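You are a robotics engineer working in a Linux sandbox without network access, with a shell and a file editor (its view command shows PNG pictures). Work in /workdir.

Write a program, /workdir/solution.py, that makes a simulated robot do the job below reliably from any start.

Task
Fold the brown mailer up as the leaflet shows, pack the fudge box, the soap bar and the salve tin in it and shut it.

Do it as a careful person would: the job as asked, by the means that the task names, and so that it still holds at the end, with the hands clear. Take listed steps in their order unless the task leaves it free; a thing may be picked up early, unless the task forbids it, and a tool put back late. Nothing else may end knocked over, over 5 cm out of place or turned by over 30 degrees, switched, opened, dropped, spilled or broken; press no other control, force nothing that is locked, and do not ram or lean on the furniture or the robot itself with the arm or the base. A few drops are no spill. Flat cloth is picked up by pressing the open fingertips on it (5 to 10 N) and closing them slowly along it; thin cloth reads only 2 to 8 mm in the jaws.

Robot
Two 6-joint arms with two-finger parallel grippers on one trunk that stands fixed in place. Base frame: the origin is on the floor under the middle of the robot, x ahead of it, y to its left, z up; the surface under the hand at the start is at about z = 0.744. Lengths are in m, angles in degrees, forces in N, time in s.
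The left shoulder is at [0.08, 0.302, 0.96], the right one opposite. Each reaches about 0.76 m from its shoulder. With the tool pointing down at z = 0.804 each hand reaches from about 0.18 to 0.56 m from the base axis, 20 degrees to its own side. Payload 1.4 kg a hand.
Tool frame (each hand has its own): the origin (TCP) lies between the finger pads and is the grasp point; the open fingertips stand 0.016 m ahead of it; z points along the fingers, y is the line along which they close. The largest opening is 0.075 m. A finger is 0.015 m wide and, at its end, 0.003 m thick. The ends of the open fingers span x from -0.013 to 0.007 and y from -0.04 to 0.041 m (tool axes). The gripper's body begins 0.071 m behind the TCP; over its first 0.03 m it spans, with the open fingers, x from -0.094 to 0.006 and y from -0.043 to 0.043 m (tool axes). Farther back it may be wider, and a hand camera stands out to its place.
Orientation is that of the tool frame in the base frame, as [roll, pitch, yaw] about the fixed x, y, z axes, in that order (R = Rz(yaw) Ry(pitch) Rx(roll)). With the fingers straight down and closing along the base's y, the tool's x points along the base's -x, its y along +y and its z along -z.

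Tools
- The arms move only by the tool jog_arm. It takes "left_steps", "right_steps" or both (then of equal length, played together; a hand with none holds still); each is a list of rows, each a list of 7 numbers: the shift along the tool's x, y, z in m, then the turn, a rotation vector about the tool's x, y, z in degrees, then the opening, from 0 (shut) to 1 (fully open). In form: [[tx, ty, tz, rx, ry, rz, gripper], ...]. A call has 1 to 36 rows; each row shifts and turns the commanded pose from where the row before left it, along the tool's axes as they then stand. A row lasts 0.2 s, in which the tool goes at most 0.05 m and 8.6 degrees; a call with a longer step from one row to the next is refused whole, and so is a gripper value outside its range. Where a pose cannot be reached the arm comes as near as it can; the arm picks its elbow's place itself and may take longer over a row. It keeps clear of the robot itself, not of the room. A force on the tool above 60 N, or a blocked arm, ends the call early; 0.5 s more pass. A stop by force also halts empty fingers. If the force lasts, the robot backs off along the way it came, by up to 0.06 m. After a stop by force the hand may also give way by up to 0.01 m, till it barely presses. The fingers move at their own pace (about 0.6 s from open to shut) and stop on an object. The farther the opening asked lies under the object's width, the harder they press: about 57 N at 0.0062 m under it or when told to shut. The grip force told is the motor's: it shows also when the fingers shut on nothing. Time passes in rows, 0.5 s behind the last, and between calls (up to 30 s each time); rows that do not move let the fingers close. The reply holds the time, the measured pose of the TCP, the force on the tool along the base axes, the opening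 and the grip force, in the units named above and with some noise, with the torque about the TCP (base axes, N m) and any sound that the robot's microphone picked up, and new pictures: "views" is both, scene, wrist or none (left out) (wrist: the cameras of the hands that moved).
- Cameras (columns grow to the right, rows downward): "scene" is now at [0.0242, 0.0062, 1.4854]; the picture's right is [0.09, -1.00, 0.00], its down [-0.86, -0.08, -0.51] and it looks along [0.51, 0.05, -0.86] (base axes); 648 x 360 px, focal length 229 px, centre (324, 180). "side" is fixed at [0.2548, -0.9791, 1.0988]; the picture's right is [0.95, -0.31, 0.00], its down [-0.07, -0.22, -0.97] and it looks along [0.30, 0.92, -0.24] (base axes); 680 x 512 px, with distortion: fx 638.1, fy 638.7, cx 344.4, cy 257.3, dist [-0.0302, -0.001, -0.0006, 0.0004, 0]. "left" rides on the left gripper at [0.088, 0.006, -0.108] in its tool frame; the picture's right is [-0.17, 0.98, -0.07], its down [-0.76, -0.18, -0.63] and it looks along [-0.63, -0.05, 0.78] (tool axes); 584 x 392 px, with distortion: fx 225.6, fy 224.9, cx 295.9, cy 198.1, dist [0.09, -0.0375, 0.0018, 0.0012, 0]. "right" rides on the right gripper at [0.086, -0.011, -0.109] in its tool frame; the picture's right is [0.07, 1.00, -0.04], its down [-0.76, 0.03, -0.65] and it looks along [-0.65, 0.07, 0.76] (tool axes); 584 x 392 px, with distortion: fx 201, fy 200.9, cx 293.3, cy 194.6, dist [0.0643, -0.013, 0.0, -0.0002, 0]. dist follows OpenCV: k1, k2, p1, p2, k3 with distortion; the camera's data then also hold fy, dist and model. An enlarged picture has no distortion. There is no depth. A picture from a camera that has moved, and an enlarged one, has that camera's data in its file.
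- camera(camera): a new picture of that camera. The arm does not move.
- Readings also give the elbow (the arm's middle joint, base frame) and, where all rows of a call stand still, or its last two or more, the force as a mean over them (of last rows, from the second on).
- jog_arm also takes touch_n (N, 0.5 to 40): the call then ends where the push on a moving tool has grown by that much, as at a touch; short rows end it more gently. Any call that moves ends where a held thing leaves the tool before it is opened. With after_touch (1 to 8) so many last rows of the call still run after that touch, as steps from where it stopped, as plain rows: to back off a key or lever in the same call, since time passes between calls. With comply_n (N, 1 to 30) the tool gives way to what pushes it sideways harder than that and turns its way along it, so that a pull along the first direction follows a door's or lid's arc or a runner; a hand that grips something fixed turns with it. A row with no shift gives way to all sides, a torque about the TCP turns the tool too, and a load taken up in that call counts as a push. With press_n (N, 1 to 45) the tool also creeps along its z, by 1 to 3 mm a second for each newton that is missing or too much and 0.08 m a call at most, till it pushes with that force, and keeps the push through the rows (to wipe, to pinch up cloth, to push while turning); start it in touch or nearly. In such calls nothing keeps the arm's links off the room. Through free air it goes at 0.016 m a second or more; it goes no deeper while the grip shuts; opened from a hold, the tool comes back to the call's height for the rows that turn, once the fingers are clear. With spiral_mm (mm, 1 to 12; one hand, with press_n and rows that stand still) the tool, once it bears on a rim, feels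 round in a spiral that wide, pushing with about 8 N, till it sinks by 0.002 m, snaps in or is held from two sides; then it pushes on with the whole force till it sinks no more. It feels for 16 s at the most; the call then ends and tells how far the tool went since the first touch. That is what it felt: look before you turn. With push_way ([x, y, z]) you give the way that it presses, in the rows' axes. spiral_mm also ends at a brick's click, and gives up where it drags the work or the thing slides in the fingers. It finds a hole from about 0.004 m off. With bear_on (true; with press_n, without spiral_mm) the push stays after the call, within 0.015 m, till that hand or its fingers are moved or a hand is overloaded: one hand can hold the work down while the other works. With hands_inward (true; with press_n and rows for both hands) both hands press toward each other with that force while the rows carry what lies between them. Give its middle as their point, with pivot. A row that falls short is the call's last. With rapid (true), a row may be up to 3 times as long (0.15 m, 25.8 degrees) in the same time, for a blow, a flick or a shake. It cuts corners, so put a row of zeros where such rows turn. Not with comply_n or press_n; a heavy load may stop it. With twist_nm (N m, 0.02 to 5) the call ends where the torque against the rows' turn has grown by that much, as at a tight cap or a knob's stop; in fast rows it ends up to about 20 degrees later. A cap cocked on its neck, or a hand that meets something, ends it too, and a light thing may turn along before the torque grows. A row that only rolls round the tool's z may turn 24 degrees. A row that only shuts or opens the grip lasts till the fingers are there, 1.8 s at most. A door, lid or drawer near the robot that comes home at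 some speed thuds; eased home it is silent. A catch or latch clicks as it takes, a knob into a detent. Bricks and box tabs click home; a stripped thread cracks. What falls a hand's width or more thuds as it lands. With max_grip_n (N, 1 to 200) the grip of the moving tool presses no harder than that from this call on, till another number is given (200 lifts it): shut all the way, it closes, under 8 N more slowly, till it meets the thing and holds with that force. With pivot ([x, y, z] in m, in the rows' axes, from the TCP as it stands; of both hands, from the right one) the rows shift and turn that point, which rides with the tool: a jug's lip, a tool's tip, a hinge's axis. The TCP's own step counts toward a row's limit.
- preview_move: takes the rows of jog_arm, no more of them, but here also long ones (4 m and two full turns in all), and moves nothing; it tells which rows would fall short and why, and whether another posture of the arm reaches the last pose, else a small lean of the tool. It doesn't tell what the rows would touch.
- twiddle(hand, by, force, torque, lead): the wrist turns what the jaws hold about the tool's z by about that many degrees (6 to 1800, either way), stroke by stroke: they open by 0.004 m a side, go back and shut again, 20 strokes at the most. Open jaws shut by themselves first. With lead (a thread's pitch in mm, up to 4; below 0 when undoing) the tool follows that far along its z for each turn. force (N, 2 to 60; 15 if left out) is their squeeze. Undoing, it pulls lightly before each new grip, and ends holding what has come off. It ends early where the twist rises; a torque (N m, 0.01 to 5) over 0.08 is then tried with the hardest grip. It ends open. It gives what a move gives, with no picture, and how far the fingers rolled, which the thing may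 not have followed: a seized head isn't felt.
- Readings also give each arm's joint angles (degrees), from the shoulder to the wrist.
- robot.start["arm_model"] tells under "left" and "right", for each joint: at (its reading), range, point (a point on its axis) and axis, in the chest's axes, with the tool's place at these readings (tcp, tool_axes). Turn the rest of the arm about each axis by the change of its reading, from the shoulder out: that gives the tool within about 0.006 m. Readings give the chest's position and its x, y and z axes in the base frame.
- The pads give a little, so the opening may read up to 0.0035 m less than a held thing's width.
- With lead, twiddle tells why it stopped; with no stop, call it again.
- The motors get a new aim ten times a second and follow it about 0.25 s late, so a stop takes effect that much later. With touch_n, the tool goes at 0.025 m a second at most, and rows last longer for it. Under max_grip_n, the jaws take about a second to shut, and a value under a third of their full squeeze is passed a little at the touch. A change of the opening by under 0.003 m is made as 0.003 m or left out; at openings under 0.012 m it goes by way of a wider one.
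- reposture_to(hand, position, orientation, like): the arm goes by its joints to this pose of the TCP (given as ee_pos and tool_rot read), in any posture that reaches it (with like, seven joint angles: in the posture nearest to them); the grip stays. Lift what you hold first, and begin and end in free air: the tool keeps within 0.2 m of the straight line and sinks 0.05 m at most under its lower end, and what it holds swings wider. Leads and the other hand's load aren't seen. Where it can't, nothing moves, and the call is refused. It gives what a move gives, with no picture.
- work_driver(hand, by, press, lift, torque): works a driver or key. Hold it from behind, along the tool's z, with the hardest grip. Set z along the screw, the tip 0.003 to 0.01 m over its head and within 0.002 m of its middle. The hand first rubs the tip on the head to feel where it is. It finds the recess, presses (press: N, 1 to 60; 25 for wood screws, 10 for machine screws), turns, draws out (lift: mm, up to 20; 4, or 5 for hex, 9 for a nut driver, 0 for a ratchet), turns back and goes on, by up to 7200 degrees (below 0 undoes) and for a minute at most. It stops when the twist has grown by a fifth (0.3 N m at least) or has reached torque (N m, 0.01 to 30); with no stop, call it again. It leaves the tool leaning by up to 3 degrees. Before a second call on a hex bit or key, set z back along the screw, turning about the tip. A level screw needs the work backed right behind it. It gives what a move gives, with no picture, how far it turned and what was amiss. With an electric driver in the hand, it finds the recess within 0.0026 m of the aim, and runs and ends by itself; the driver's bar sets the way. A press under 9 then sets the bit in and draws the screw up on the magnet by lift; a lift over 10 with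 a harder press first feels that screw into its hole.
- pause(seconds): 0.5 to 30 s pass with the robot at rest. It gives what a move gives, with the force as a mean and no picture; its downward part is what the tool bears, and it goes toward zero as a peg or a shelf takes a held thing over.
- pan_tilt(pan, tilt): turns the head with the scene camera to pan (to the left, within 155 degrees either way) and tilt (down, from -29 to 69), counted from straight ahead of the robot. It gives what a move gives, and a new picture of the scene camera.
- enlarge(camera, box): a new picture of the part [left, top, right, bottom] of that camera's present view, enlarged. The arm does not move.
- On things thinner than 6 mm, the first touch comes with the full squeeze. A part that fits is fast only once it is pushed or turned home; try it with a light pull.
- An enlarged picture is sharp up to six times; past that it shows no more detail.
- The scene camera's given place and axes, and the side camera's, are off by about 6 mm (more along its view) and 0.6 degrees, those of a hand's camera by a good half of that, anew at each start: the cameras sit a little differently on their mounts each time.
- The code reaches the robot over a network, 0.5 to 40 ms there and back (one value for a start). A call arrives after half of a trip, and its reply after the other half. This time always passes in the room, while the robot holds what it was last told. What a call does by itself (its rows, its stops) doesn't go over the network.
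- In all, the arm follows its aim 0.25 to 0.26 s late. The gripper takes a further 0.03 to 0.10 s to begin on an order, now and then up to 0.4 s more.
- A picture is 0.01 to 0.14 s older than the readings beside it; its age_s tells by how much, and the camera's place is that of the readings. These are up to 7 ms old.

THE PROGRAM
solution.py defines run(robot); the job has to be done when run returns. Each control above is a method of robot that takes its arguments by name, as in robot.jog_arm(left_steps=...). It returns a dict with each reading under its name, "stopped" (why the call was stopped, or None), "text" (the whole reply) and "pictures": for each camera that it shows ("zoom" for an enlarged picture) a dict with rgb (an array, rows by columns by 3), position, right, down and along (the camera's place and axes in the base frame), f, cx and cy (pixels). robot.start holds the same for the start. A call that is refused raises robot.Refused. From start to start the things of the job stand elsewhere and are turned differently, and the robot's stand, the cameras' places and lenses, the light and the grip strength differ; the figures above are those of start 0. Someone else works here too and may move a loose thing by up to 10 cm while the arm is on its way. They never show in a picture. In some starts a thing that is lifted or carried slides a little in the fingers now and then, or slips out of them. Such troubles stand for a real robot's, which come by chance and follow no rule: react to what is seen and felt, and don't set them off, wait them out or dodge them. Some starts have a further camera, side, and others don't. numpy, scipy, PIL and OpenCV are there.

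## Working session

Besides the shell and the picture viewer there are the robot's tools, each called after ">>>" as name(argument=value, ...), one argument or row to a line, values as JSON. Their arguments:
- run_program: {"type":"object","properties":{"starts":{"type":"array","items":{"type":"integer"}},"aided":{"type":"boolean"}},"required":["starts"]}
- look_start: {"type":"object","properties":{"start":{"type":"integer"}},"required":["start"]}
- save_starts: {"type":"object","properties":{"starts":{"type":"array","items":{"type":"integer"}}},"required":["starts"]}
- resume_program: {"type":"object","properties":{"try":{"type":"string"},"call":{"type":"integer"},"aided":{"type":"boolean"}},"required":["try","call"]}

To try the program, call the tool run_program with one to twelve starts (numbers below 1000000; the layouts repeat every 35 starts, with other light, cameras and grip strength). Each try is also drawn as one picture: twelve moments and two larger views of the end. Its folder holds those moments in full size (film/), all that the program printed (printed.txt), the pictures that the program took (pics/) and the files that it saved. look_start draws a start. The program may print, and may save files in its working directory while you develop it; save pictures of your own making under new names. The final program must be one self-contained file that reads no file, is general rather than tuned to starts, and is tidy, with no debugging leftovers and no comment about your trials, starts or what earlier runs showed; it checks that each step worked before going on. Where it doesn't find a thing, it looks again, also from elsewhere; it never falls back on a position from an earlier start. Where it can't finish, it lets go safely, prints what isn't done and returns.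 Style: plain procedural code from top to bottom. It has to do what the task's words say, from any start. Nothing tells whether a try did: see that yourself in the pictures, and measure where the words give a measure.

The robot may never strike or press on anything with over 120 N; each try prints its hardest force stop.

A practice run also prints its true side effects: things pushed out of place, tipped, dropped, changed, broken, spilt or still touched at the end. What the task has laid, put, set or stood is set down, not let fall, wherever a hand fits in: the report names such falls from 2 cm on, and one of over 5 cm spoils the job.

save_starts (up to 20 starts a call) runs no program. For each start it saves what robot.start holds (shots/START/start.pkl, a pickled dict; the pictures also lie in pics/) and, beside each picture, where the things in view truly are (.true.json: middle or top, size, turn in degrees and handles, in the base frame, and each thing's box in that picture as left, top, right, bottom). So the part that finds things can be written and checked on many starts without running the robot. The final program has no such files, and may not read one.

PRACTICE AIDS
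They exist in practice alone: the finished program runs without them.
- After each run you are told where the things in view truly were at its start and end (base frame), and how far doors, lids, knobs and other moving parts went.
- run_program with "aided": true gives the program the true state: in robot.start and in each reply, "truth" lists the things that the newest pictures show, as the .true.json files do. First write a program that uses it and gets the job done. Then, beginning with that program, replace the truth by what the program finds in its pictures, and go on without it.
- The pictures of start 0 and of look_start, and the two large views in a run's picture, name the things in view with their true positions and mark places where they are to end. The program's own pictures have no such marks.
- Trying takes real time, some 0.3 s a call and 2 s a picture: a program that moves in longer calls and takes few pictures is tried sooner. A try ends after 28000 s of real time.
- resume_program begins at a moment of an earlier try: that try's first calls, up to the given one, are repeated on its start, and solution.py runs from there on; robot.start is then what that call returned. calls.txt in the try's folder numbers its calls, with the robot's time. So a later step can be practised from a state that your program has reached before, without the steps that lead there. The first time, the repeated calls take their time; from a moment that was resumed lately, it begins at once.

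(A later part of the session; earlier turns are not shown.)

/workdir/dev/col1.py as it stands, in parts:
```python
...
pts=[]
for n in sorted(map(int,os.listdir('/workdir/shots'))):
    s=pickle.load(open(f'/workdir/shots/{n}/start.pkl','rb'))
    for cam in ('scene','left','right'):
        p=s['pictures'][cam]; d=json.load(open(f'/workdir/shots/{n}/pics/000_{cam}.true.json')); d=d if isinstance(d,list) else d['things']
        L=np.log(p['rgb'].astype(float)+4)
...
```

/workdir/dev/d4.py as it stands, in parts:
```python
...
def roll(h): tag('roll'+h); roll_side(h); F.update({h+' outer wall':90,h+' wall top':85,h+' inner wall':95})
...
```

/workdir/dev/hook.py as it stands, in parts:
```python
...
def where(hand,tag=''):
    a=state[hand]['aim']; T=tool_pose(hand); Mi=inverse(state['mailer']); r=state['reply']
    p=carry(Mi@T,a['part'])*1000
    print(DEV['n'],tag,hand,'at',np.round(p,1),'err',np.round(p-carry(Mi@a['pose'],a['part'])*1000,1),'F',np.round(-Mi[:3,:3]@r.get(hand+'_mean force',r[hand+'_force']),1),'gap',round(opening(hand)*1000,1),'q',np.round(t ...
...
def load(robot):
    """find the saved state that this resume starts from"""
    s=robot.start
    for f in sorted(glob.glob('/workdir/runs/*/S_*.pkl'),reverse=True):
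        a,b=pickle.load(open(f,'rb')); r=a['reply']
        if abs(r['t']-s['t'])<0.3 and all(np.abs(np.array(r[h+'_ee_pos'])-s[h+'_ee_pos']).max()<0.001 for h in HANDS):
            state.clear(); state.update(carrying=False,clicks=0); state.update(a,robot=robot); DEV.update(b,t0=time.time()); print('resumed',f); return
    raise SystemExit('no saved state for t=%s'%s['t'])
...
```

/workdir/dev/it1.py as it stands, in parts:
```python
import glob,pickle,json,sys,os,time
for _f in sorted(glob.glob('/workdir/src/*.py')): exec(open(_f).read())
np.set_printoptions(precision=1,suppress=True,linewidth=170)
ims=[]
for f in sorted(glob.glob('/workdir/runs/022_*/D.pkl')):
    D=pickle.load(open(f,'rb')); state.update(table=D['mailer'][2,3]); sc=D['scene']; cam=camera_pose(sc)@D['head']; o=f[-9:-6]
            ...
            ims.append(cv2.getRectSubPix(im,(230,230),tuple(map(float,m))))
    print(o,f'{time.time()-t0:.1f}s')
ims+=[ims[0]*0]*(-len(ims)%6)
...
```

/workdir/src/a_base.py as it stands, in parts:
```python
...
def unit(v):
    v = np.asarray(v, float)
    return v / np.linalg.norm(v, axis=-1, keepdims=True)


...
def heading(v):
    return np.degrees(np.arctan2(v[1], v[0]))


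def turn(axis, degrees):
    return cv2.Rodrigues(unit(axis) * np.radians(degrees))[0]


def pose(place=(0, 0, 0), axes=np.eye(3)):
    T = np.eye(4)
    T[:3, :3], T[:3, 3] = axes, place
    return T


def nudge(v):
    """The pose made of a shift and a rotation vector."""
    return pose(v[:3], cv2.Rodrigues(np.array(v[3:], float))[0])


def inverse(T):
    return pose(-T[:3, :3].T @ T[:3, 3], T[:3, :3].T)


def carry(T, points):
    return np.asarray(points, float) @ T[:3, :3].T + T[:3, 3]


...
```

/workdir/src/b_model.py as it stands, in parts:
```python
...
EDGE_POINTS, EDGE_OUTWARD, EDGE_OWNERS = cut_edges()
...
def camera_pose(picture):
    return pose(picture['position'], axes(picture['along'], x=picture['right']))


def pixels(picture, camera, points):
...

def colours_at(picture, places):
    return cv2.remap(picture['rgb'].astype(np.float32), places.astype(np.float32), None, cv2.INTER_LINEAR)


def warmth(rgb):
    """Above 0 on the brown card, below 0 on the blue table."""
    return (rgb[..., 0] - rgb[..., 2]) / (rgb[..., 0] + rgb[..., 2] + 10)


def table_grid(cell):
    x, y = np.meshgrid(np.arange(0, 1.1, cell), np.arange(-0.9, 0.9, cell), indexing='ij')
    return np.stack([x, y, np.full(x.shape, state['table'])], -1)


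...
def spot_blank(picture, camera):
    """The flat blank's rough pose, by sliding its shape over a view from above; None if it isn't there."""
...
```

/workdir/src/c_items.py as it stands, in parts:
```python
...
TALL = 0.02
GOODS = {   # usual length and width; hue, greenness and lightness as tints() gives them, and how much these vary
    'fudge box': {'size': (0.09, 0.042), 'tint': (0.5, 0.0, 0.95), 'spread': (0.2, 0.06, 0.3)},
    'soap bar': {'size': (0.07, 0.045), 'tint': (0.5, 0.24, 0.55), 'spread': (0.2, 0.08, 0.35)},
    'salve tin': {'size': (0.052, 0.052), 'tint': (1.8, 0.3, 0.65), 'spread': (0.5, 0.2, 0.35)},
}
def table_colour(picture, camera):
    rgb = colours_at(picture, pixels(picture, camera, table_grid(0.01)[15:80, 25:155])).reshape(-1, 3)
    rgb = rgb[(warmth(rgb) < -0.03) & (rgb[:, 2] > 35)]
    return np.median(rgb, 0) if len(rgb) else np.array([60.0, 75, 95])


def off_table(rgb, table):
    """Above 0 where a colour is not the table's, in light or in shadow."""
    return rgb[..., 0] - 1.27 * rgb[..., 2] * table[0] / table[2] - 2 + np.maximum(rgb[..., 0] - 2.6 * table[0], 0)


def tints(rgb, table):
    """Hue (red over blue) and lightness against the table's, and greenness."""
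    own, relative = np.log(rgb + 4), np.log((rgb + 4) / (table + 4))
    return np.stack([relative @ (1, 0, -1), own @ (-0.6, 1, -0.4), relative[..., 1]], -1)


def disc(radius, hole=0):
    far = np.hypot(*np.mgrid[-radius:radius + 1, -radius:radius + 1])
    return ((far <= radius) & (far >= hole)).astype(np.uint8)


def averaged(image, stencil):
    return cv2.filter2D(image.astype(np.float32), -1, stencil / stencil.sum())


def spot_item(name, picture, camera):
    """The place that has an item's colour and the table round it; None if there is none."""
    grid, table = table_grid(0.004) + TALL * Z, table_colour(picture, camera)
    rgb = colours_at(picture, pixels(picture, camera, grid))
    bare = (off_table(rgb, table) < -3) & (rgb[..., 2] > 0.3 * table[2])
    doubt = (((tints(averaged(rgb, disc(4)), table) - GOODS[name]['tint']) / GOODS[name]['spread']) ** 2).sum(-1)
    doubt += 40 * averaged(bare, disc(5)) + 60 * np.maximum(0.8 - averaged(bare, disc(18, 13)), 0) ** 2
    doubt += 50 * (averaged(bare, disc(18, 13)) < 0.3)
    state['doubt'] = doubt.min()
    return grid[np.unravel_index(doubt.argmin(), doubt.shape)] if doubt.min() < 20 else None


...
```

View /workdir/pics/m.png

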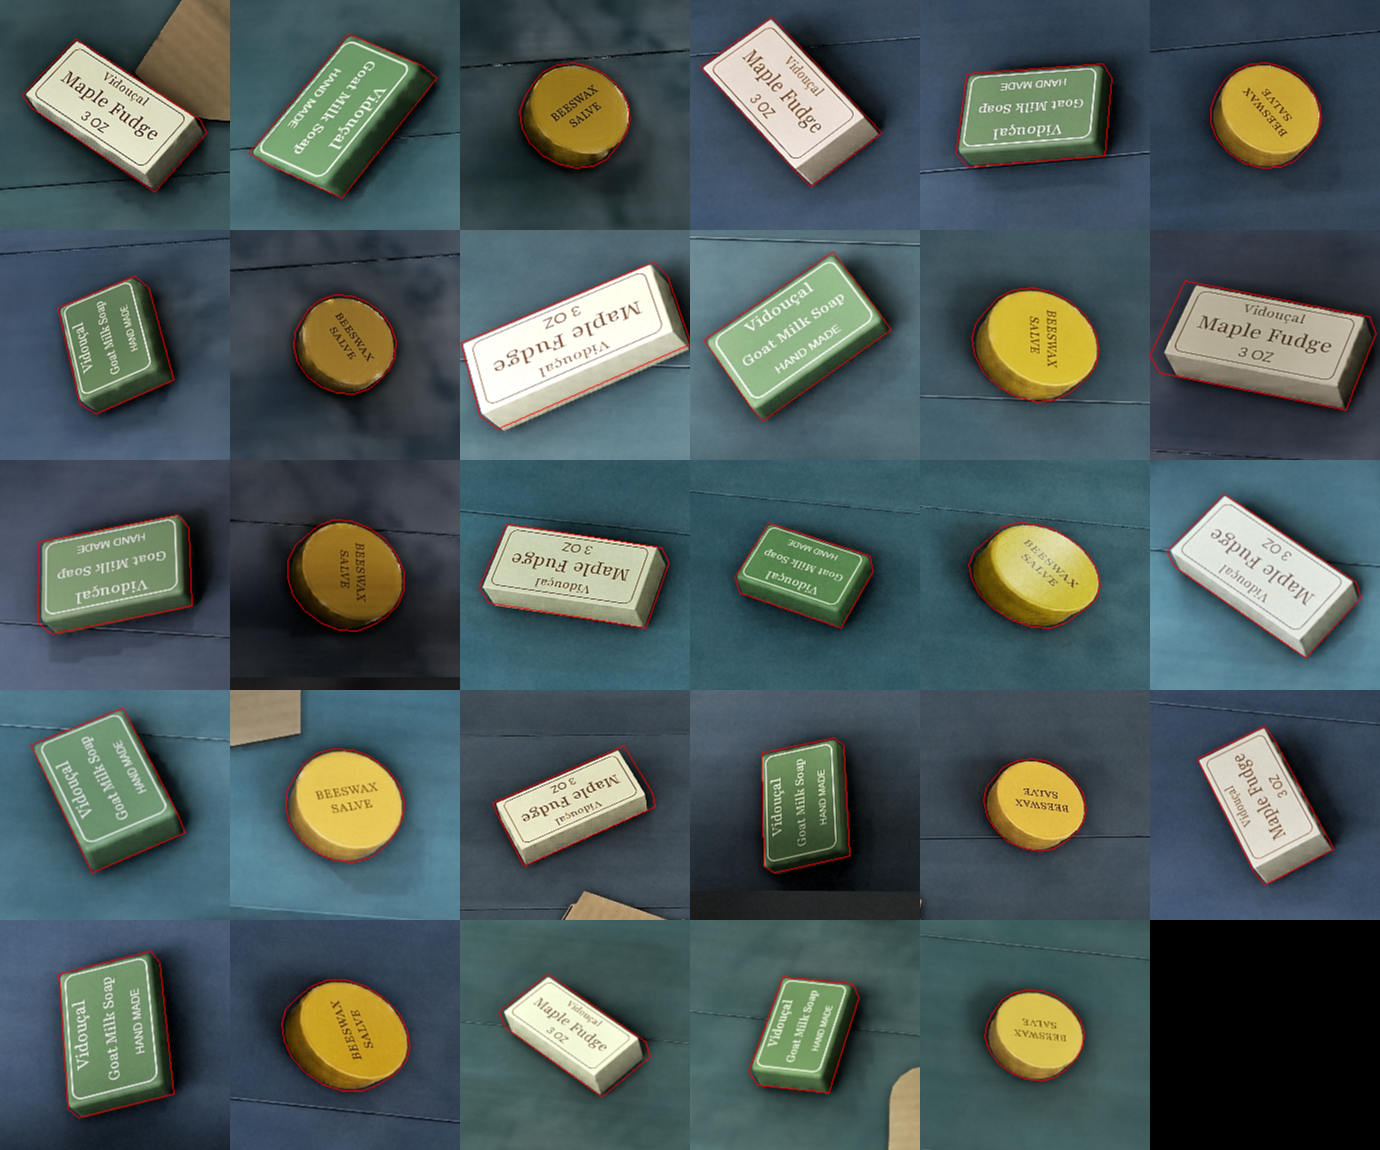

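```bash
cd /workdir && python3 - <<'EOF'
s=open('src/c_items.py').read()
i=s.index('def spot_item')
s=s[:i]+'''def tint_doubt(name, rgb, table):
    return (((tints(rgb, table) - GOODS[name]['tint']) / GOODS[name]['spread']) ** 2).sum(-1)


def item_corners(name, place, size):
    angles = np.arange(0, 360, 20)
    ring = np.c_[cos(angles), sin(angles)] if name == 'salve tin' else np.array([(1, 1), (-1, 1), (-1, -1), (1, -1)])
    return carry(place, [(*corner, z) for corner in ring * size / 2 for z in (0, -0.8 * TALL)])


def fit_item(name, picture, camera, rough, table):
    """The pose of an item's top and its size, from its outline against the table, and the doubt about them."""
    camera, angles, middle = inverse(rough) @ camera, np.arange(0, 360, 5), np.zeros(3)
    lens = camera[:3, 3]
    blur = max(0.001, 0.5 * np.linalg.norm(lens) / picture['f'])
    for _ in range(3):
        rays = middle + np.c_[cos(angles), sin(angles), 0 * angles][:, None] * np.arange(0, 0.08, 0.0007)[:, None]
        bare = averaged(off_table(colours_at(picture, pixels(picture, camera, rays)), table) < 0, np.ones((1, 9))) > 0.5
        rim = rays[np.arange(len(rays)), bare.argmax(1)][bare.any(1) & ~bare[:, 0]]
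        if len(rim) < 30:
            return {'doubt': np.inf}
        middle = (np.percentile(rim, 8, 0) + np.percentile(rim, 92, 0)) / 2

    def shape(v):
        return nudge([v[0], v[1], 0, 0, 0, v[2]]), np.array(GOODS[name]['size']) * (1 + np.clip(v[3], -0.3, 0.3))

    def misses(v):
        corners = item_corners(name, *shape(v))
        flat = (lens + (corners - lens) * lens[2] / (lens[2] - corners[:, 2:]))[:, :2]
        hull = flat[cv2.convexHull(flat.astype(np.float32), returnPoints=False).ravel()]
        outward = unit((np.roll(hull, -1, 0) - hull) @ [[0, -1], [1, 0]])
        return np.r_[(rim[:, :2] @ outward.T - (hull * outward).sum(1)).max(1) / blur - 0.5, 20 * v[3]]

    fit = min((least_squares(misses, (*middle[:2], yaw, 0), loss='cauchy', x_scale=(0.01, 0.01, 0.3, 0.1), ftol=1e-3,
                             max_nfev=30) for yaw in (0, 0.8, 1.6, 2.4)), key=lambda fit: fit.cost)
    place, size = shape(fit.x)
    face = carry(place, np.mgrid[-1:1:9j, -1:1:9j, 0:1].T[0] * (*0.3 * size, 0))
    doubt = tint_doubt(name, colours_at(picture, pixels(picture, camera, face)).mean((0, 1)), table)
    return {'pose': rough @ place, 'size': size,
            'doubt': doubt + (len(angles) - (np.abs(fit.fun) < 2).sum()) / 3 + (fit.x[3] / 0.08) ** 2}


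def see_item(name, picture, camera):
    """Try the places that have an item's colour and the table round them; None if it is at none of them."""
    grid, table = table_grid(0.004) + TALL * Z, table_colour(picture, camera)
    rgb = colours_at(picture, pixels(picture, camera, grid))
    bare = (off_table(rgb, table) < -3) & (rgb[..., 2] > 0.3 * table[2])
    ringed = averaged(bare, disc(18, 13))
    doubt = tint_doubt(name, averaged(rgb, disc(4)), table) + 40 * averaged(bare, disc(5))
    doubt += 30 * np.maximum(0.8 - ringed, 0) ** 2 + 50 * (ringed < 0.3)
    fits = [{'doubt': 20}]
    while doubt.min() < 20 and len(fits) < 6:
        spot = grid[np.unravel_index(doubt.argmin(), doubt.shape)]
        doubt[np.linalg.norm(grid - spot, axis=2) < 0.04] = np.inf
        fits.append(fit_item(name, picture, camera, pose(spot), table))
    best = min(fits, key=lambda fit: fit['doubt'])
    return best if 'pose' in best else None
'''
open('src/c_items.py','w').write(s)
EOF
cat > dev/it2.py <<'EOF'
import glob,pickle,json,sys,os,time
for _f in sorted(glob.glob('/workdir/src/*.py')): exec(open(_f).read())
np.set_printoptions(precision=0,suppress=True,linewidth=170)
for f in sorted(glob.glob('/workdir/runs/022_*/D.pkl')):
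    D=pickle.load(open(f,'rb')); state.update(table=D['mailer'][2,3]); sc=D['scene']; cam=camera_pose(sc)@D['head']; o=f[-9:-6]
    fl=D['truth'].get('floor'); W=D['mailer']@inverse(pose(np.array(fl['centre'])-mm(0,0,1.5),turn(Z,heading(D['mailer'][:,0]))))
    for n in GOODS:
        t=D['truth'][n]; c=carry(W,t['centre']); t0=time.time(); r=see_item(n,sc,cam)
        o+=f" | d{r['doubt']:.0f} e{(r['pose'][:2,3]-c[:2])*1000} a{(heading(r['pose'][:,0])-t['yaw']+90)%180-90 if n!='salve tin' else 0:.0f} w{(r['size'][1]-t['size'][1])*1000:.0f}" if r else ' | none'
    print(o,f'{time.time()-t0:.1f}s')
ims=[];good={};
for n in sorted(map(int,os.listdir('/workdir/shots'))):
    s=pickle.load(open(f'/workdir/shots/{n}/start.pkl','rb'))
    for cam in ('scene','left','right'):
        p=s['pictures'][cam]; d=json.load(open(f'/workdir/shots/{n}/pics/000_{cam}.true.json')); d={t['name']:t for t in (d if isinstance(d,list) else d['things'])}
        state['table']=0.744
        for k in GOODS:
            r=see_item(k,p,camera_pose(p)); b=d.get(k,{}).get('box'); tag=None
            if r:
                m=pixels(p,camera_pose(p),r['pose'][:3,3])
                if b and b[0]<m[0]<b[2] and b[1]<m[1]<b[3]: good.setdefault(k,[]).append(r['doubt'])
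                else: tag=f"FALSE {r['doubt']:.0f}"
            elif b: m=((b[0]+b[2])/2,(b[1]+b[3])/2); tag='miss'
            if tag:
                im=cv2.resize(cv2.getRectSubPix(p['rgb'],(64,64),tuple(map(float,np.clip(m,0,(580,355))))),(110,110)); cv2.putText(im,f'{n}{cam[0]} {k[:5]}',(1,10),0,0.35,(255,255,0)); cv2.putText(im,tag,(1,106),0,0.35,(255,0,0)); ims.append(im)
for k,v in good.items(): print(k,len(v),np.percentile(v,(50,80,90,97)))
ims+=[ims[0]*0]*(-len(ims)%12)
cv2.imwrite('/workdir/pics/m.png',np.vstack([np.hstack(ims[i:i+12]) for i in range(0,len(ims),12)])[...,::-1])
EOF
python3 dev/it2.py
```

```text
t14 | d7 e[-1.  1.] a1 w2 | d3 e[-4. -1.] a2 w-3 | d3 e[4. 1.] a0 w8 0.2s
t16 | d1 e[-3. -1.] a0 w4 | d2 e[-2. -0.] a2 w-2 | d1 e[2. 1.] a0 w7 0.2s
t21 | d11 e[ 444. -467.] a-14 w4 | d4 e[-1.  1.] a1 w-4 | d2 e[1. 1.] a0 w8 0.2s
t22 | d10 e[2. 5.] a-0 w6 | d1 e[5. 1.] a-1 w-2 | d5 e[-3.  2.] a0 w7 0.2s
t27 | d9 e[2. 1.] a1 w3 | d3 e[-1.  1.] a1 w-1 | d1 e[3. 0.] a0 w6 0.3s
t28 | d3 e[ 2. -2.] a-1 w3 | d5 e[ 2. -0.] a-2 w-2 | d11 e[-3.  1.] a0 w7 0.2s
t33 | d4 e[-3. -2.] a-0 w4 | d2 e[-1.  1.] a1 w-0 | d3 e[3. 1.] a0 w6 0.2s
t34 | d2 e[3. 0.] a-0 w3 | d3 e[5. 3.] a2 w-4 | d4 e[0. 1.] a0 w8 0.2s
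rt5 | d0 e[-1. -3.] a0 w4 | d1 e[ 1. -0.] a2 w-2 | d6 e[0. 2.] a0 w9 0.2s
rt7 | d4 e[ 7. -3.] a-1 w5 | d-0 e[7. 1.] a0 w-2 | d4 e[-2.  3.] a0 w8 0.2s
fudge box 121 [ 4. 10. 11. 15.]
soap bar 131 [ 3.  8. 10. 14.]
salve tin 113 [ 5. 10. 12. 16.]
```

View /workdir/pics/m.png

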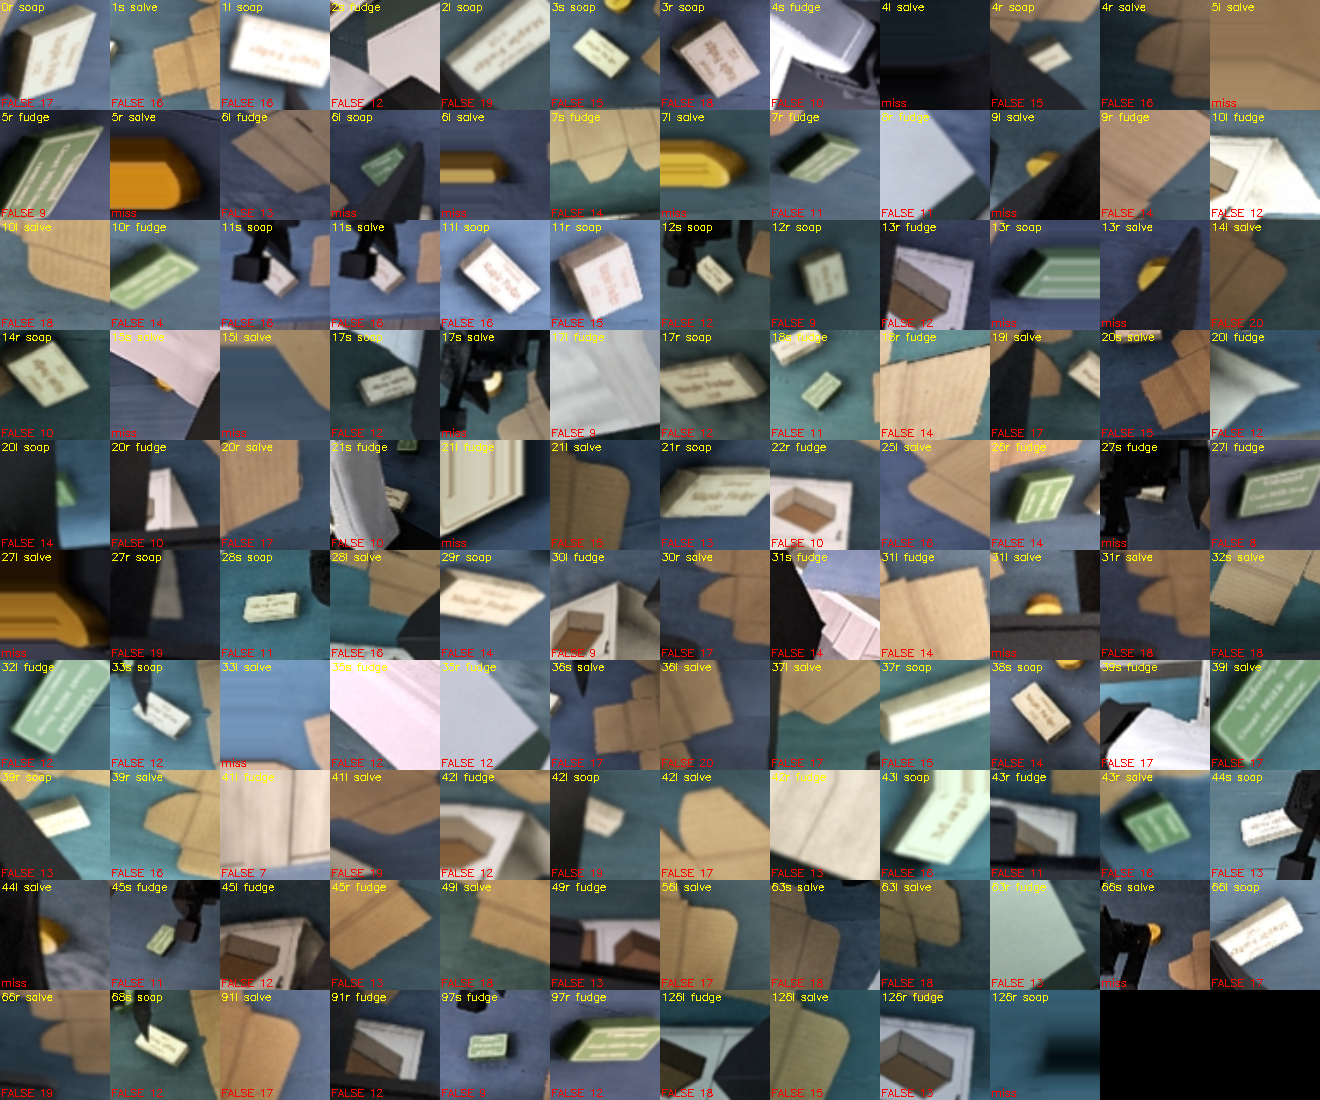

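```bash
cd /workdir && python3 - <<'EOF'
s=open('src/c_items.py').read()
i=s.index("    face = carry(place, np.mgrid"); j=s.index("def see_item")
s=s[:i]+'''    face = carry(place, np.mgrid[-1:1:9j, -1:1:9j, 0:1].T[0] * (*0.3 * size, 0))
    colour = colours_at(picture, pixels(picture, camera, face)).mean((0, 1))
    beyond = colours_at(picture, pixels(picture, camera, rays))[np.abs(outside(fit.x, rays) - 0.008) < 0.003]
    goes_on = np.abs(np.log((beyond + 4) / (colour + 4))).max(1) < 0.22
    return {'name': name, 'pose': rough @ place, 'size': size,
            'doubt': tint_doubt(name, colour, table) + (len(angles) - (np.abs(fit.fun) < 2).sum()) / 4
            + (fit.x[3] / 0.1) ** 2 + 60 * goes_on.sum() / (len(goes_on) + 1)}


'''+s[j:]
s=s.replace("    def misses(v):\n        corners","    def outside(v, points):\n        corners")
s=s.replace("        return np.r_[(rim[:, :2] @ outward.T - (hull * outward).sum(1)).max(1) / blur - 0.5, 20 * v[3]]",
"        return (points[..., :2] @ outward.T - (hull * outward).sum(1)).max(-1)\n\n    def misses(v):\n        return np.r_[outside(v, rim) / blur - 0.7, 20 * v[3]]")
s=s.replace("    return best if 'pose' in best else None\n","""    if 'pose' in best and all(fit_item(other, picture, camera, best['pose'], table)['doubt'] > best['doubt']
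                              for other in GOODS if other != name):
        return best
    return None
""").replace("fits = [{'doubt': 20}]","fits = [{'doubt': 16}]")
open('src/c_items.py','w').write(s)
EOF
python3 dev/it2.py
```

```text
t14 | d6 e[-1.  1.] a1 w2 | d3 e[-4. -1.] a1 w-4 | d1 e[4. 1.] a0 w7 0.3s
t16 | d1 e[-3. -2.] a0 w4 | d2 e[-2. -0.] a2 w-2 | d1 e[2. 1.] a0 w7 0.3s
t21 | d10 e[ 0. -4.] a1 w2 | d4 e[-0.  1.] a1 w-5 | d1 e[1. 1.] a0 w7 0.3s
t22 | d6 e[6. 1.] a0 w1 | d1 e[5. 1.] a-1 w-3 | d3 e[-3.  2.] a0 w7 0.3s
t27 | d7 e[-2. -5.] a1 w8 | d3 e[-1.  2.] a1 w-2 | d1 e[3. 0.] a0 w5 0.3s
t28 | d3 e[ 2. -2.] a-1 w3 | d5 e[ 2. -0.] a-2 w-3 | d8 e[-3.  1.] a0 w7 0.3s
t33 | d1 e[-2. -0.] a-0 w2 | d1 e[-1.  1.] a1 w-1 | d2 e[3. 1.] a0 w5 0.3s
t34 | d2 e[3. 0.] a-0 w3 | d3 e[5. 3.] a2 w-4 | d3 e[0. 1.] a0 w7 0.4s
rt5 | d0 e[-1. -3.] a0 w3 | d1 e[ 1. -0.] a2 w-2 | d4 e[0. 2.] a0 w8 0.3s
rt7 | d3 e[ 7. -4.] a-1 w5 | d-0 e[7. 1.] a0 w-2 | d2 e[-2.  3.] a0 w7 0.3s
fudge box 131 [ 3.  7.  9. 13.]
soap bar 138 [ 3.  7. 10. 14.]
salve tin 110 [ 3.  7.  9. 11.]
```

View /workdir/pics/m.png

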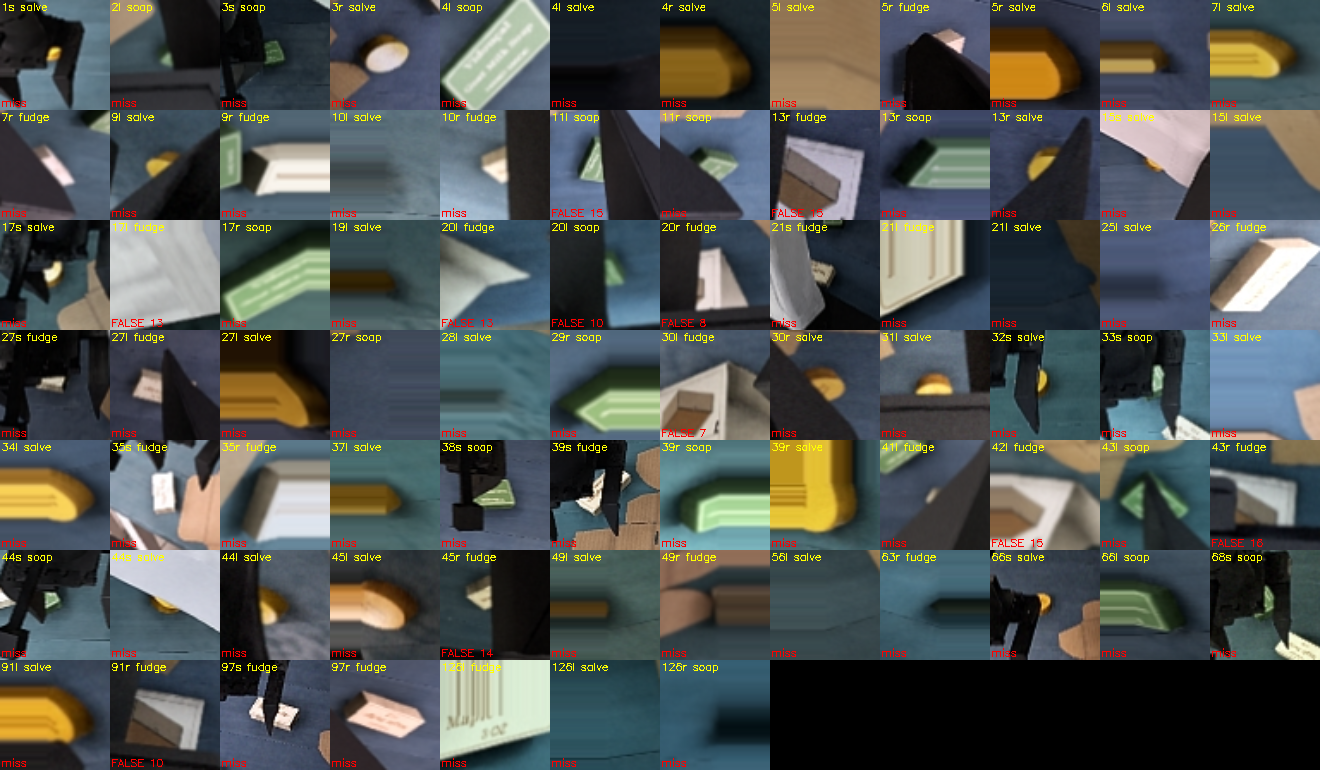

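```bash
cd /workdir && cat > dev/it3.py <<'EOF'
import glob,pickle,json,sys,os,time
for _f in sorted(glob.glob('/workdir/src/*.py')): exec(open(_f).read())
np.set_printoptions(precision=2,suppress=True,linewidth=170)
for n,cam,k in ((35,'scene','fudge box'),(3,'right','salve tin'),(4,'left','soap bar'),(26,'right','fudge box'),(97,'right','fudge box')):
    s=pickle.load(open(f'/workdir/shots/{n}/start.pkl','rb')); p=s['pictures'][cam]; d=json.load(open(f'/workdir/shots/{n}/pics/000_{cam}.true.json')); d={t['name']:t for t in (d if isinstance(d,list) else d['things'])}
    state['table']=0.744; C=camera_pose(p); tb=table_colour(p,C); b=d[k]['box']; g=table_grid(0.004)+TALL*Z; px=pixels(p,C,g); i=np.unravel_index(np.linalg.norm(px-((b[0]+b[2])/2,(b[1]+b[3])/2),axis=2).argmin(),g.shape[:2])
    rgb=colours_at(p,px); bare=(off_table(rgb,tb)<-3)&(rgb[...,2]>0.3*tb[2]); c=averaged(rgb,disc(4))[i]
    print(n,k,tb,c,tints(c,tb),'bare',averaged(bare,disc(5))[i].round(2),averaged(bare,disc(18,13))[i].round(2),np.median(rgb[i[0]-18:i[0]+18,i[1]-18:i[1]+18].reshape(-1,3),0),[(round(float(r['doubt'])),r.get('size')) for r in (fit_item(o,p,C,pose(g[i]),tb) for o in GOODS)])
EOF
python3 dev/it3.py
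```

```text
35 fudge box [ 97.32 110.17 121.44] [251.56 245.39 242.22] [ 0.25 -0.01  0.78] bare 0.06 0.73 [141.37 155.41 157.83] [(45, array([0.06, 0.03])), (57, array([0.05, 0.03])), (66, array([0.04, 0.04]))]
3 salve tin [52.13 56.05 71.86] [219.32 203.13 193.59] [ 0.42 -0.03  1.24] bare 0.0 0.79 [72.62 79.22 91.19] [(13, array([0.11, 0.05])), (35, array([0.06, 0.04])), (16, array([0.06, 0.06]))]
4 soap bar [39.34 43.79 53.96] [193.71 206.64 186.31] [0.33 0.08 1.48] bare 0.0 0.79 [ 88.02 105.12 125.75] [(11, array([0.08, 0.04])), (14, array([0.06, 0.04])), (30, array([0.06, 0.06]))]Traceback (most recent call last):
  File "/workdir/dev/it3.py", line 8, in <module>
    print(n,k,tb,c,tints(c,tb),'bare',averaged(bare,disc(5))[i].round(2),averaged(bare,disc(18,13))[i].round(2),np.median(rgb[i[0]-18:i[0]+18,i[1]-18:i[1]+18].reshape(-1,3),0),[(round(float(r['doubt'])),r.get('size')) for r in (fit_item(o,p,C,pose(g[i]),tb) for o in GOODS)])
                                                                                                                                                                                  ~~~~~^^^^^^^^^^^^^^^^^^^
OverflowError: cannot convert float infinity to integer
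```

```bash
cd /workdir && cat > src/c_items.py <<'EOF'


# ---------------------------------------------------------------- finding the goods

TALL = 0.02
GOODS = {   # usual length and width; hue, greenness and lightness as in tint_doubt(), and how much these vary
    'fudge box': {'size': (0.09, 0.042), 'tint': (0.45, 0.0, 0.95), 'spread': (0.22, 0.06, 0.3)},
    'soap bar': {'size': (0.07, 0.045), 'tint': (0.5, 0.22, 0.55), 'spread': (0.2, 0.09, 0.3)},
    'salve tin': {'size': (0.052, 0.052), 'tint': (1.6, 0.25, 0.7), 'spread': (0.6, 0.2, 0.35)},
}


def disc(radius, hole=0):
    far = np.hypot(*np.mgrid[-radius:radius + 1, -radius:radius + 1])
    return ((far <= radius) & (far >= hole)).astype(np.uint8)


def averaged(image, stencil):
    return cv2.filter2D(image.astype(np.float32), -1, stencil / stencil.sum())


def bluish(rgb):
    return (warmth(rgb) < -0.025) & (rgb[..., 2] - rgb[..., 0] > 6)


def tints(rgb, table):
    """Red over blue against the table's, green over both, and lightness against the table's."""
    own, relative = np.log(rgb + 4), np.log((rgb + 4) / (table + 4))
    return np.stack([relative @ (1, 0, -1), own @ (-0.6, 1, -0.4), relative[..., 1]], -1)


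def tint_doubt(name, rgb, table):
    return (((tints(rgb, table) - GOODS[name]['tint']) / GOODS[name]['spread']) ** 2).sum(-1)


def item_corners(name, place, size):
    angles = np.arange(0, 360, 20)
    ring = np.c_[cos(angles), sin(angles)] if name == 'salve tin' else np.array([(1, 1), (-1, 1), (-1, -1), (1, -1)])
    return carry(place, [(*corner, z) for corner in ring * size / 2 for z in (0, -0.8 * TALL)])


def fit_item(name, picture, camera, rough):
    """The pose of an item's top and its size, from its outline against the table, and the doubt about them."""
    camera, angles, middle = inverse(rough) @ camera, np.arange(0, 360, 5), np.zeros(3)
    lens = camera[:3, 3]
    blur = max(0.001, 0.5 * np.linalg.norm(lens) / picture['f'])
    for _ in range(3):
        rays = middle + np.c_[cos(angles), sin(angles), 0 * angles][:, None] * np.arange(0, 0.08, 0.0007)[:, None]
        rgb = colours_at(picture, pixels(picture, camera, rays))
        if not bluish(rgb[:, 75:]).any():
            return {'doubt': np.inf}
        table, colour = np.median(rgb[:, 75:][bluish(rgb[:, 75:])], 0), rgb[:, :20].mean((0, 1))
        limits = np.clip(tints(colour, table) * (0.5, 0, 0.65), (0.15, 9, 0.33), (0.6, 9, 9))
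        bare = averaged((tints(rgb, table) < limits).all(-1) | (rgb[..., 1] < 0.3 * table[1]), np.ones((1, 9))) > 0.5
        rim = rays[np.arange(len(rays)), bare.argmax(1)][bare.any(1) & ~bare[:, 0]]
        if len(rim) < 30:
            return {'doubt': np.inf}
        middle = (np.percentile(rim, 8, 0) + np.percentile(rim, 92, 0)) / 2

    def shape(v):
        return nudge([v[0], v[1], 0, 0, 0, v[2]]), np.array(GOODS[name]['size']) * (1 + np.clip(v[3], -0.3, 0.3))

    def outside(v, points):
        corners = item_corners(name, *shape(v))
        flat = (lens + (corners - lens) * lens[2] / (lens[2] - corners[:, 2:]))[:, :2]
        hull = flat[cv2.convexHull(flat.astype(np.float32), returnPoints=False).ravel()]
        outward = unit((np.roll(hull, -1, 0) - hull) @ [[0, -1], [1, 0]])
        return (points[..., :2] @ outward.T - (hull * outward).sum(1)).max(-1)

    def misses(v):
        return np.r_[outside(v, rim) / blur - 0.4, 20 * v[3]]

    fit = min((least_squares(misses, (*middle[:2], yaw, 0), loss='cauchy', x_scale=(0.01, 0.01, 0.3, 0.1), ftol=1e-3,
                             max_nfev=30) for yaw in (0, 0.8, 1.6, 2.4)), key=lambda fit: fit.cost)
    goes_on = np.abs(np.log((rgb[np.abs(outside(fit.x, rays) - 0.008) < 0.003] + 4) / (colour + 4))).max(1) < 0.22
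    return {'name': name, 'pose': rough @ shape(fit.x)[0], 'size': shape(fit.x)[1],
            'doubt': tint_doubt(name, colour, table) + (len(angles) - (np.abs(fit.fun) < 2).sum()) / 4
            + (fit.x[3] / 0.1) ** 2 + 60 * goes_on.sum() / (len(goes_on) + 1)}


def see_item(name, picture, camera, region=True):
    """Try the places in a region that have an item's colour and the table round them; None if it is at none."""
    grid = table_grid(0.005) + TALL * Z
    rgb = colours_at(picture, pixels(picture, camera, grid))
    weight = bluish(rgb)[..., None] + np.full(3, 0.001)
    table = averaged(rgb * weight, disc(20, 10)) / averaged(weight, disc(20, 10))
    bare = bluish(rgb) & (tints(rgb, table) < (0.25, 9, 0.45)).all(-1)
    ringed = averaged(bare, disc(14, 10))
    doubt = tint_doubt(name, averaged(rgb, disc(3)), table) + 40 * averaged(bare, disc(4))
    doubt = np.where(region & (ringed > 0.3), doubt + 30 * np.maximum(0.8 - ringed, 0) ** 2, np.inf)
    fits = [{'doubt': 16}]
    while doubt.min() < 20 and len(fits) < 7:
        spot = grid[np.unravel_index(doubt.argmin(), doubt.shape)]
        doubt[np.linalg.norm(grid - spot, axis=2) < 0.04] = np.inf
        fits.append(fit_item(name, picture, camera, pose(spot)))
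    best = min(fits, key=lambda fit: fit['doubt'])
    if 'pose' in best and all(fit_item(other, picture, camera, best['pose'])['doubt'] > best['doubt']
                              for other in GOODS if other != name):
        return best
    return None
EOF
python3 dev/it2.py
```

```text
t14 | d6 e[-1.  1.] a1 w2 | d4 e[-4. -2.] a0 w-2 | d1 e[4. 1.] a0 w4 0.3s
t16 | d1 e[-3. -2.] a0 w4 | d1 e[-2. -0.] a2 w-2 | d0 e[2. 1.] a0 w5 0.5s
t21 | d2 e[-0. -4.] a2 w2 | d4 e[-1.  1.] a1 w-4 | d0 e[2. 1.] a0 w3 0.3s
t22 | d6 e[7. 1.] a-0 w1 | d1 e[4. 1.] a-0 w-1 | d2 e[-3.  2.] a0 w4 0.3s
t27 | d7 e[1. 1.] a2 w3 | d1 e[-0.  2.] a1 w-1 | d2 e[ 3. -1.] a0 w1 0.3s
t28 | d4 e[ 2. -2.] a-1 w3 | d4 e[ 2. -0.] a-2 w-2 | d5 e[-3.  1.] a0 w5 0.3s
t33 | d2 e[-2. -1.] a0 w3 | d1 e[-1.  0.] a1 w1 | d1 e[3. 1.] a0 w2 0.3s
t34 | d3 e[2. 0.] a-1 w4 | d2 e[5. 3.] a2 w-4 | d1 e[0. 1.] a0 w5 0.3s
rt5 | d0 e[-1. -4.] a0 w4 | d0 e[ 1. -0.] a2 w-1 | d3 e[1. 2.] a0 w5 0.3s
rt7 | d9 e[ 3. -7.] a-2 w10 | d0 e[7. 1.] a0 w-1 | d0 e[-2.  3.] a0 w4 0.3s
fudge box 128 [ 5.  8.  9. 12.]
soap bar 138 [ 3.  7.  9. 10.]
salve tin 112 [ 2.  5.  6. 12.]
```

View /workdir/pics/m.png

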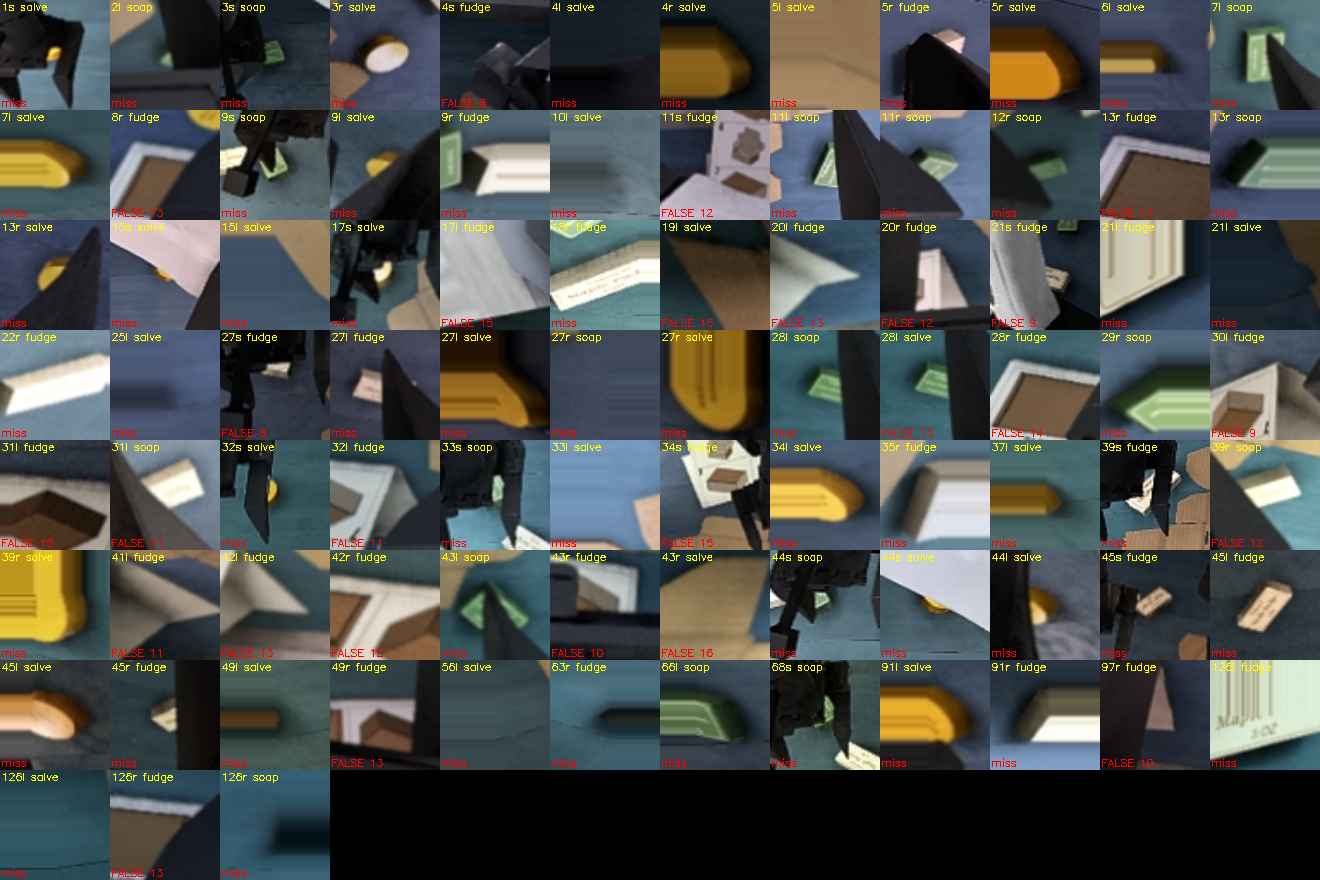

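```bash
cd /workdir && python3 - <<'EOF'
s=open('src/b_model.py').read()
s=s.replace('''def colours_at(picture, places):
    return cv2.remap(picture['rgb'].astype(np.float32), places.astype(np.float32), None, cv2.INTER_LINEAR)
''','''def balanced(rgb):
    """A picture with so much of its colour cast taken off that its bluest part, the table, is plainly blue."""
    small = cv2.resize(rgb, (80, 50), interpolation=cv2.INTER_AREA).reshape(-1, 3) + 4.0
    small = small[small[:, 2] >= np.percentile(small[:, 2], 20)]
    bluest = np.percentile(np.log(small[:, 0] / small[:, 2]), 8)
    return (rgb * np.exp((bluest - np.clip(bluest, -0.65, -0.38)) * np.array([-0.4, 0, 0.6]))).astype(np.float32)


def colours_at(picture, places):
    if 'balanced' not in picture:
        picture['balanced'] = balanced(picture['rgb'])
    return cv2.remap(picture['balanced'], places.astype(np.float32), None, cv2.INTER_LINEAR)
''')
open('src/b_model.py','w').write(s)
EOF
sed -i 's/^    print(o,f/    0 and print(o,f/' dev/it2.py; python3 dev/it2.py; cat > dev/col2.py <<'EOF'
import glob,pickle,json,sys,os,time
for _f in sorted(glob.glob('/workdir/src/*.py')): exec(open(_f).read())
state['table']=0.744; out=[]
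for n in sorted(map(int,os.listdir('/workdir/shots'))):
    s=pickle.load(open(f'/workdir/shots/{n}/start.pkl','rb')); p=s['pictures']['scene']; C=camera_pose(p)
    d=json.load(open(f'/workdir/shots/{n}/pics/000_scene.true.json')); d={t['name']:t for t in (d if isinstance(d,list) else d['things'])}
    r=spot_blank(p,C)
    if r is None: print(n,'none'); continue
    if 'brown mailer' in d and np.linalg.norm(r[:2,3]-d['brown mailer']['centre'][:2])>0.04: print(n,'wrong')
    w=[warmth(colours_at(p,pixels(p,C,carry(r,EDGE_POINTS+k*EDGE_OUTWARD)[None]))) for k in (-0.012,0.015)]
    out.append((n,round(float(np.percentile(w[0],65)),2),round(float(np.percentile(w[1],35)),2)))
print(sorted(out,key=lambda e:e[1])[:6],sorted(out,key=lambda e:-e[2])[:6])
EOF
python3 dev/col2.py
```

```text
fudge box 130 [ 5.  8.  9. 11.]
soap bar 138 [ 3.  6.  9. 10.]
salve tin 113 [ 2.  5.  6. 12.]
[(91, 0.09, -0.32), (2, 0.11, -0.22), (17, 0.14, -0.18), (33, 0.15, -0.25), (31, 0.16, -0.19), (7, 0.17, -0.2)] [(11, 0.19, -0.16), (27, 0.24, -0.16), (18, 0.19, -0.17), (38, 0.26, -0.17), (56, 0.25, -0.17), (1, 0.26, -0.18)]
```

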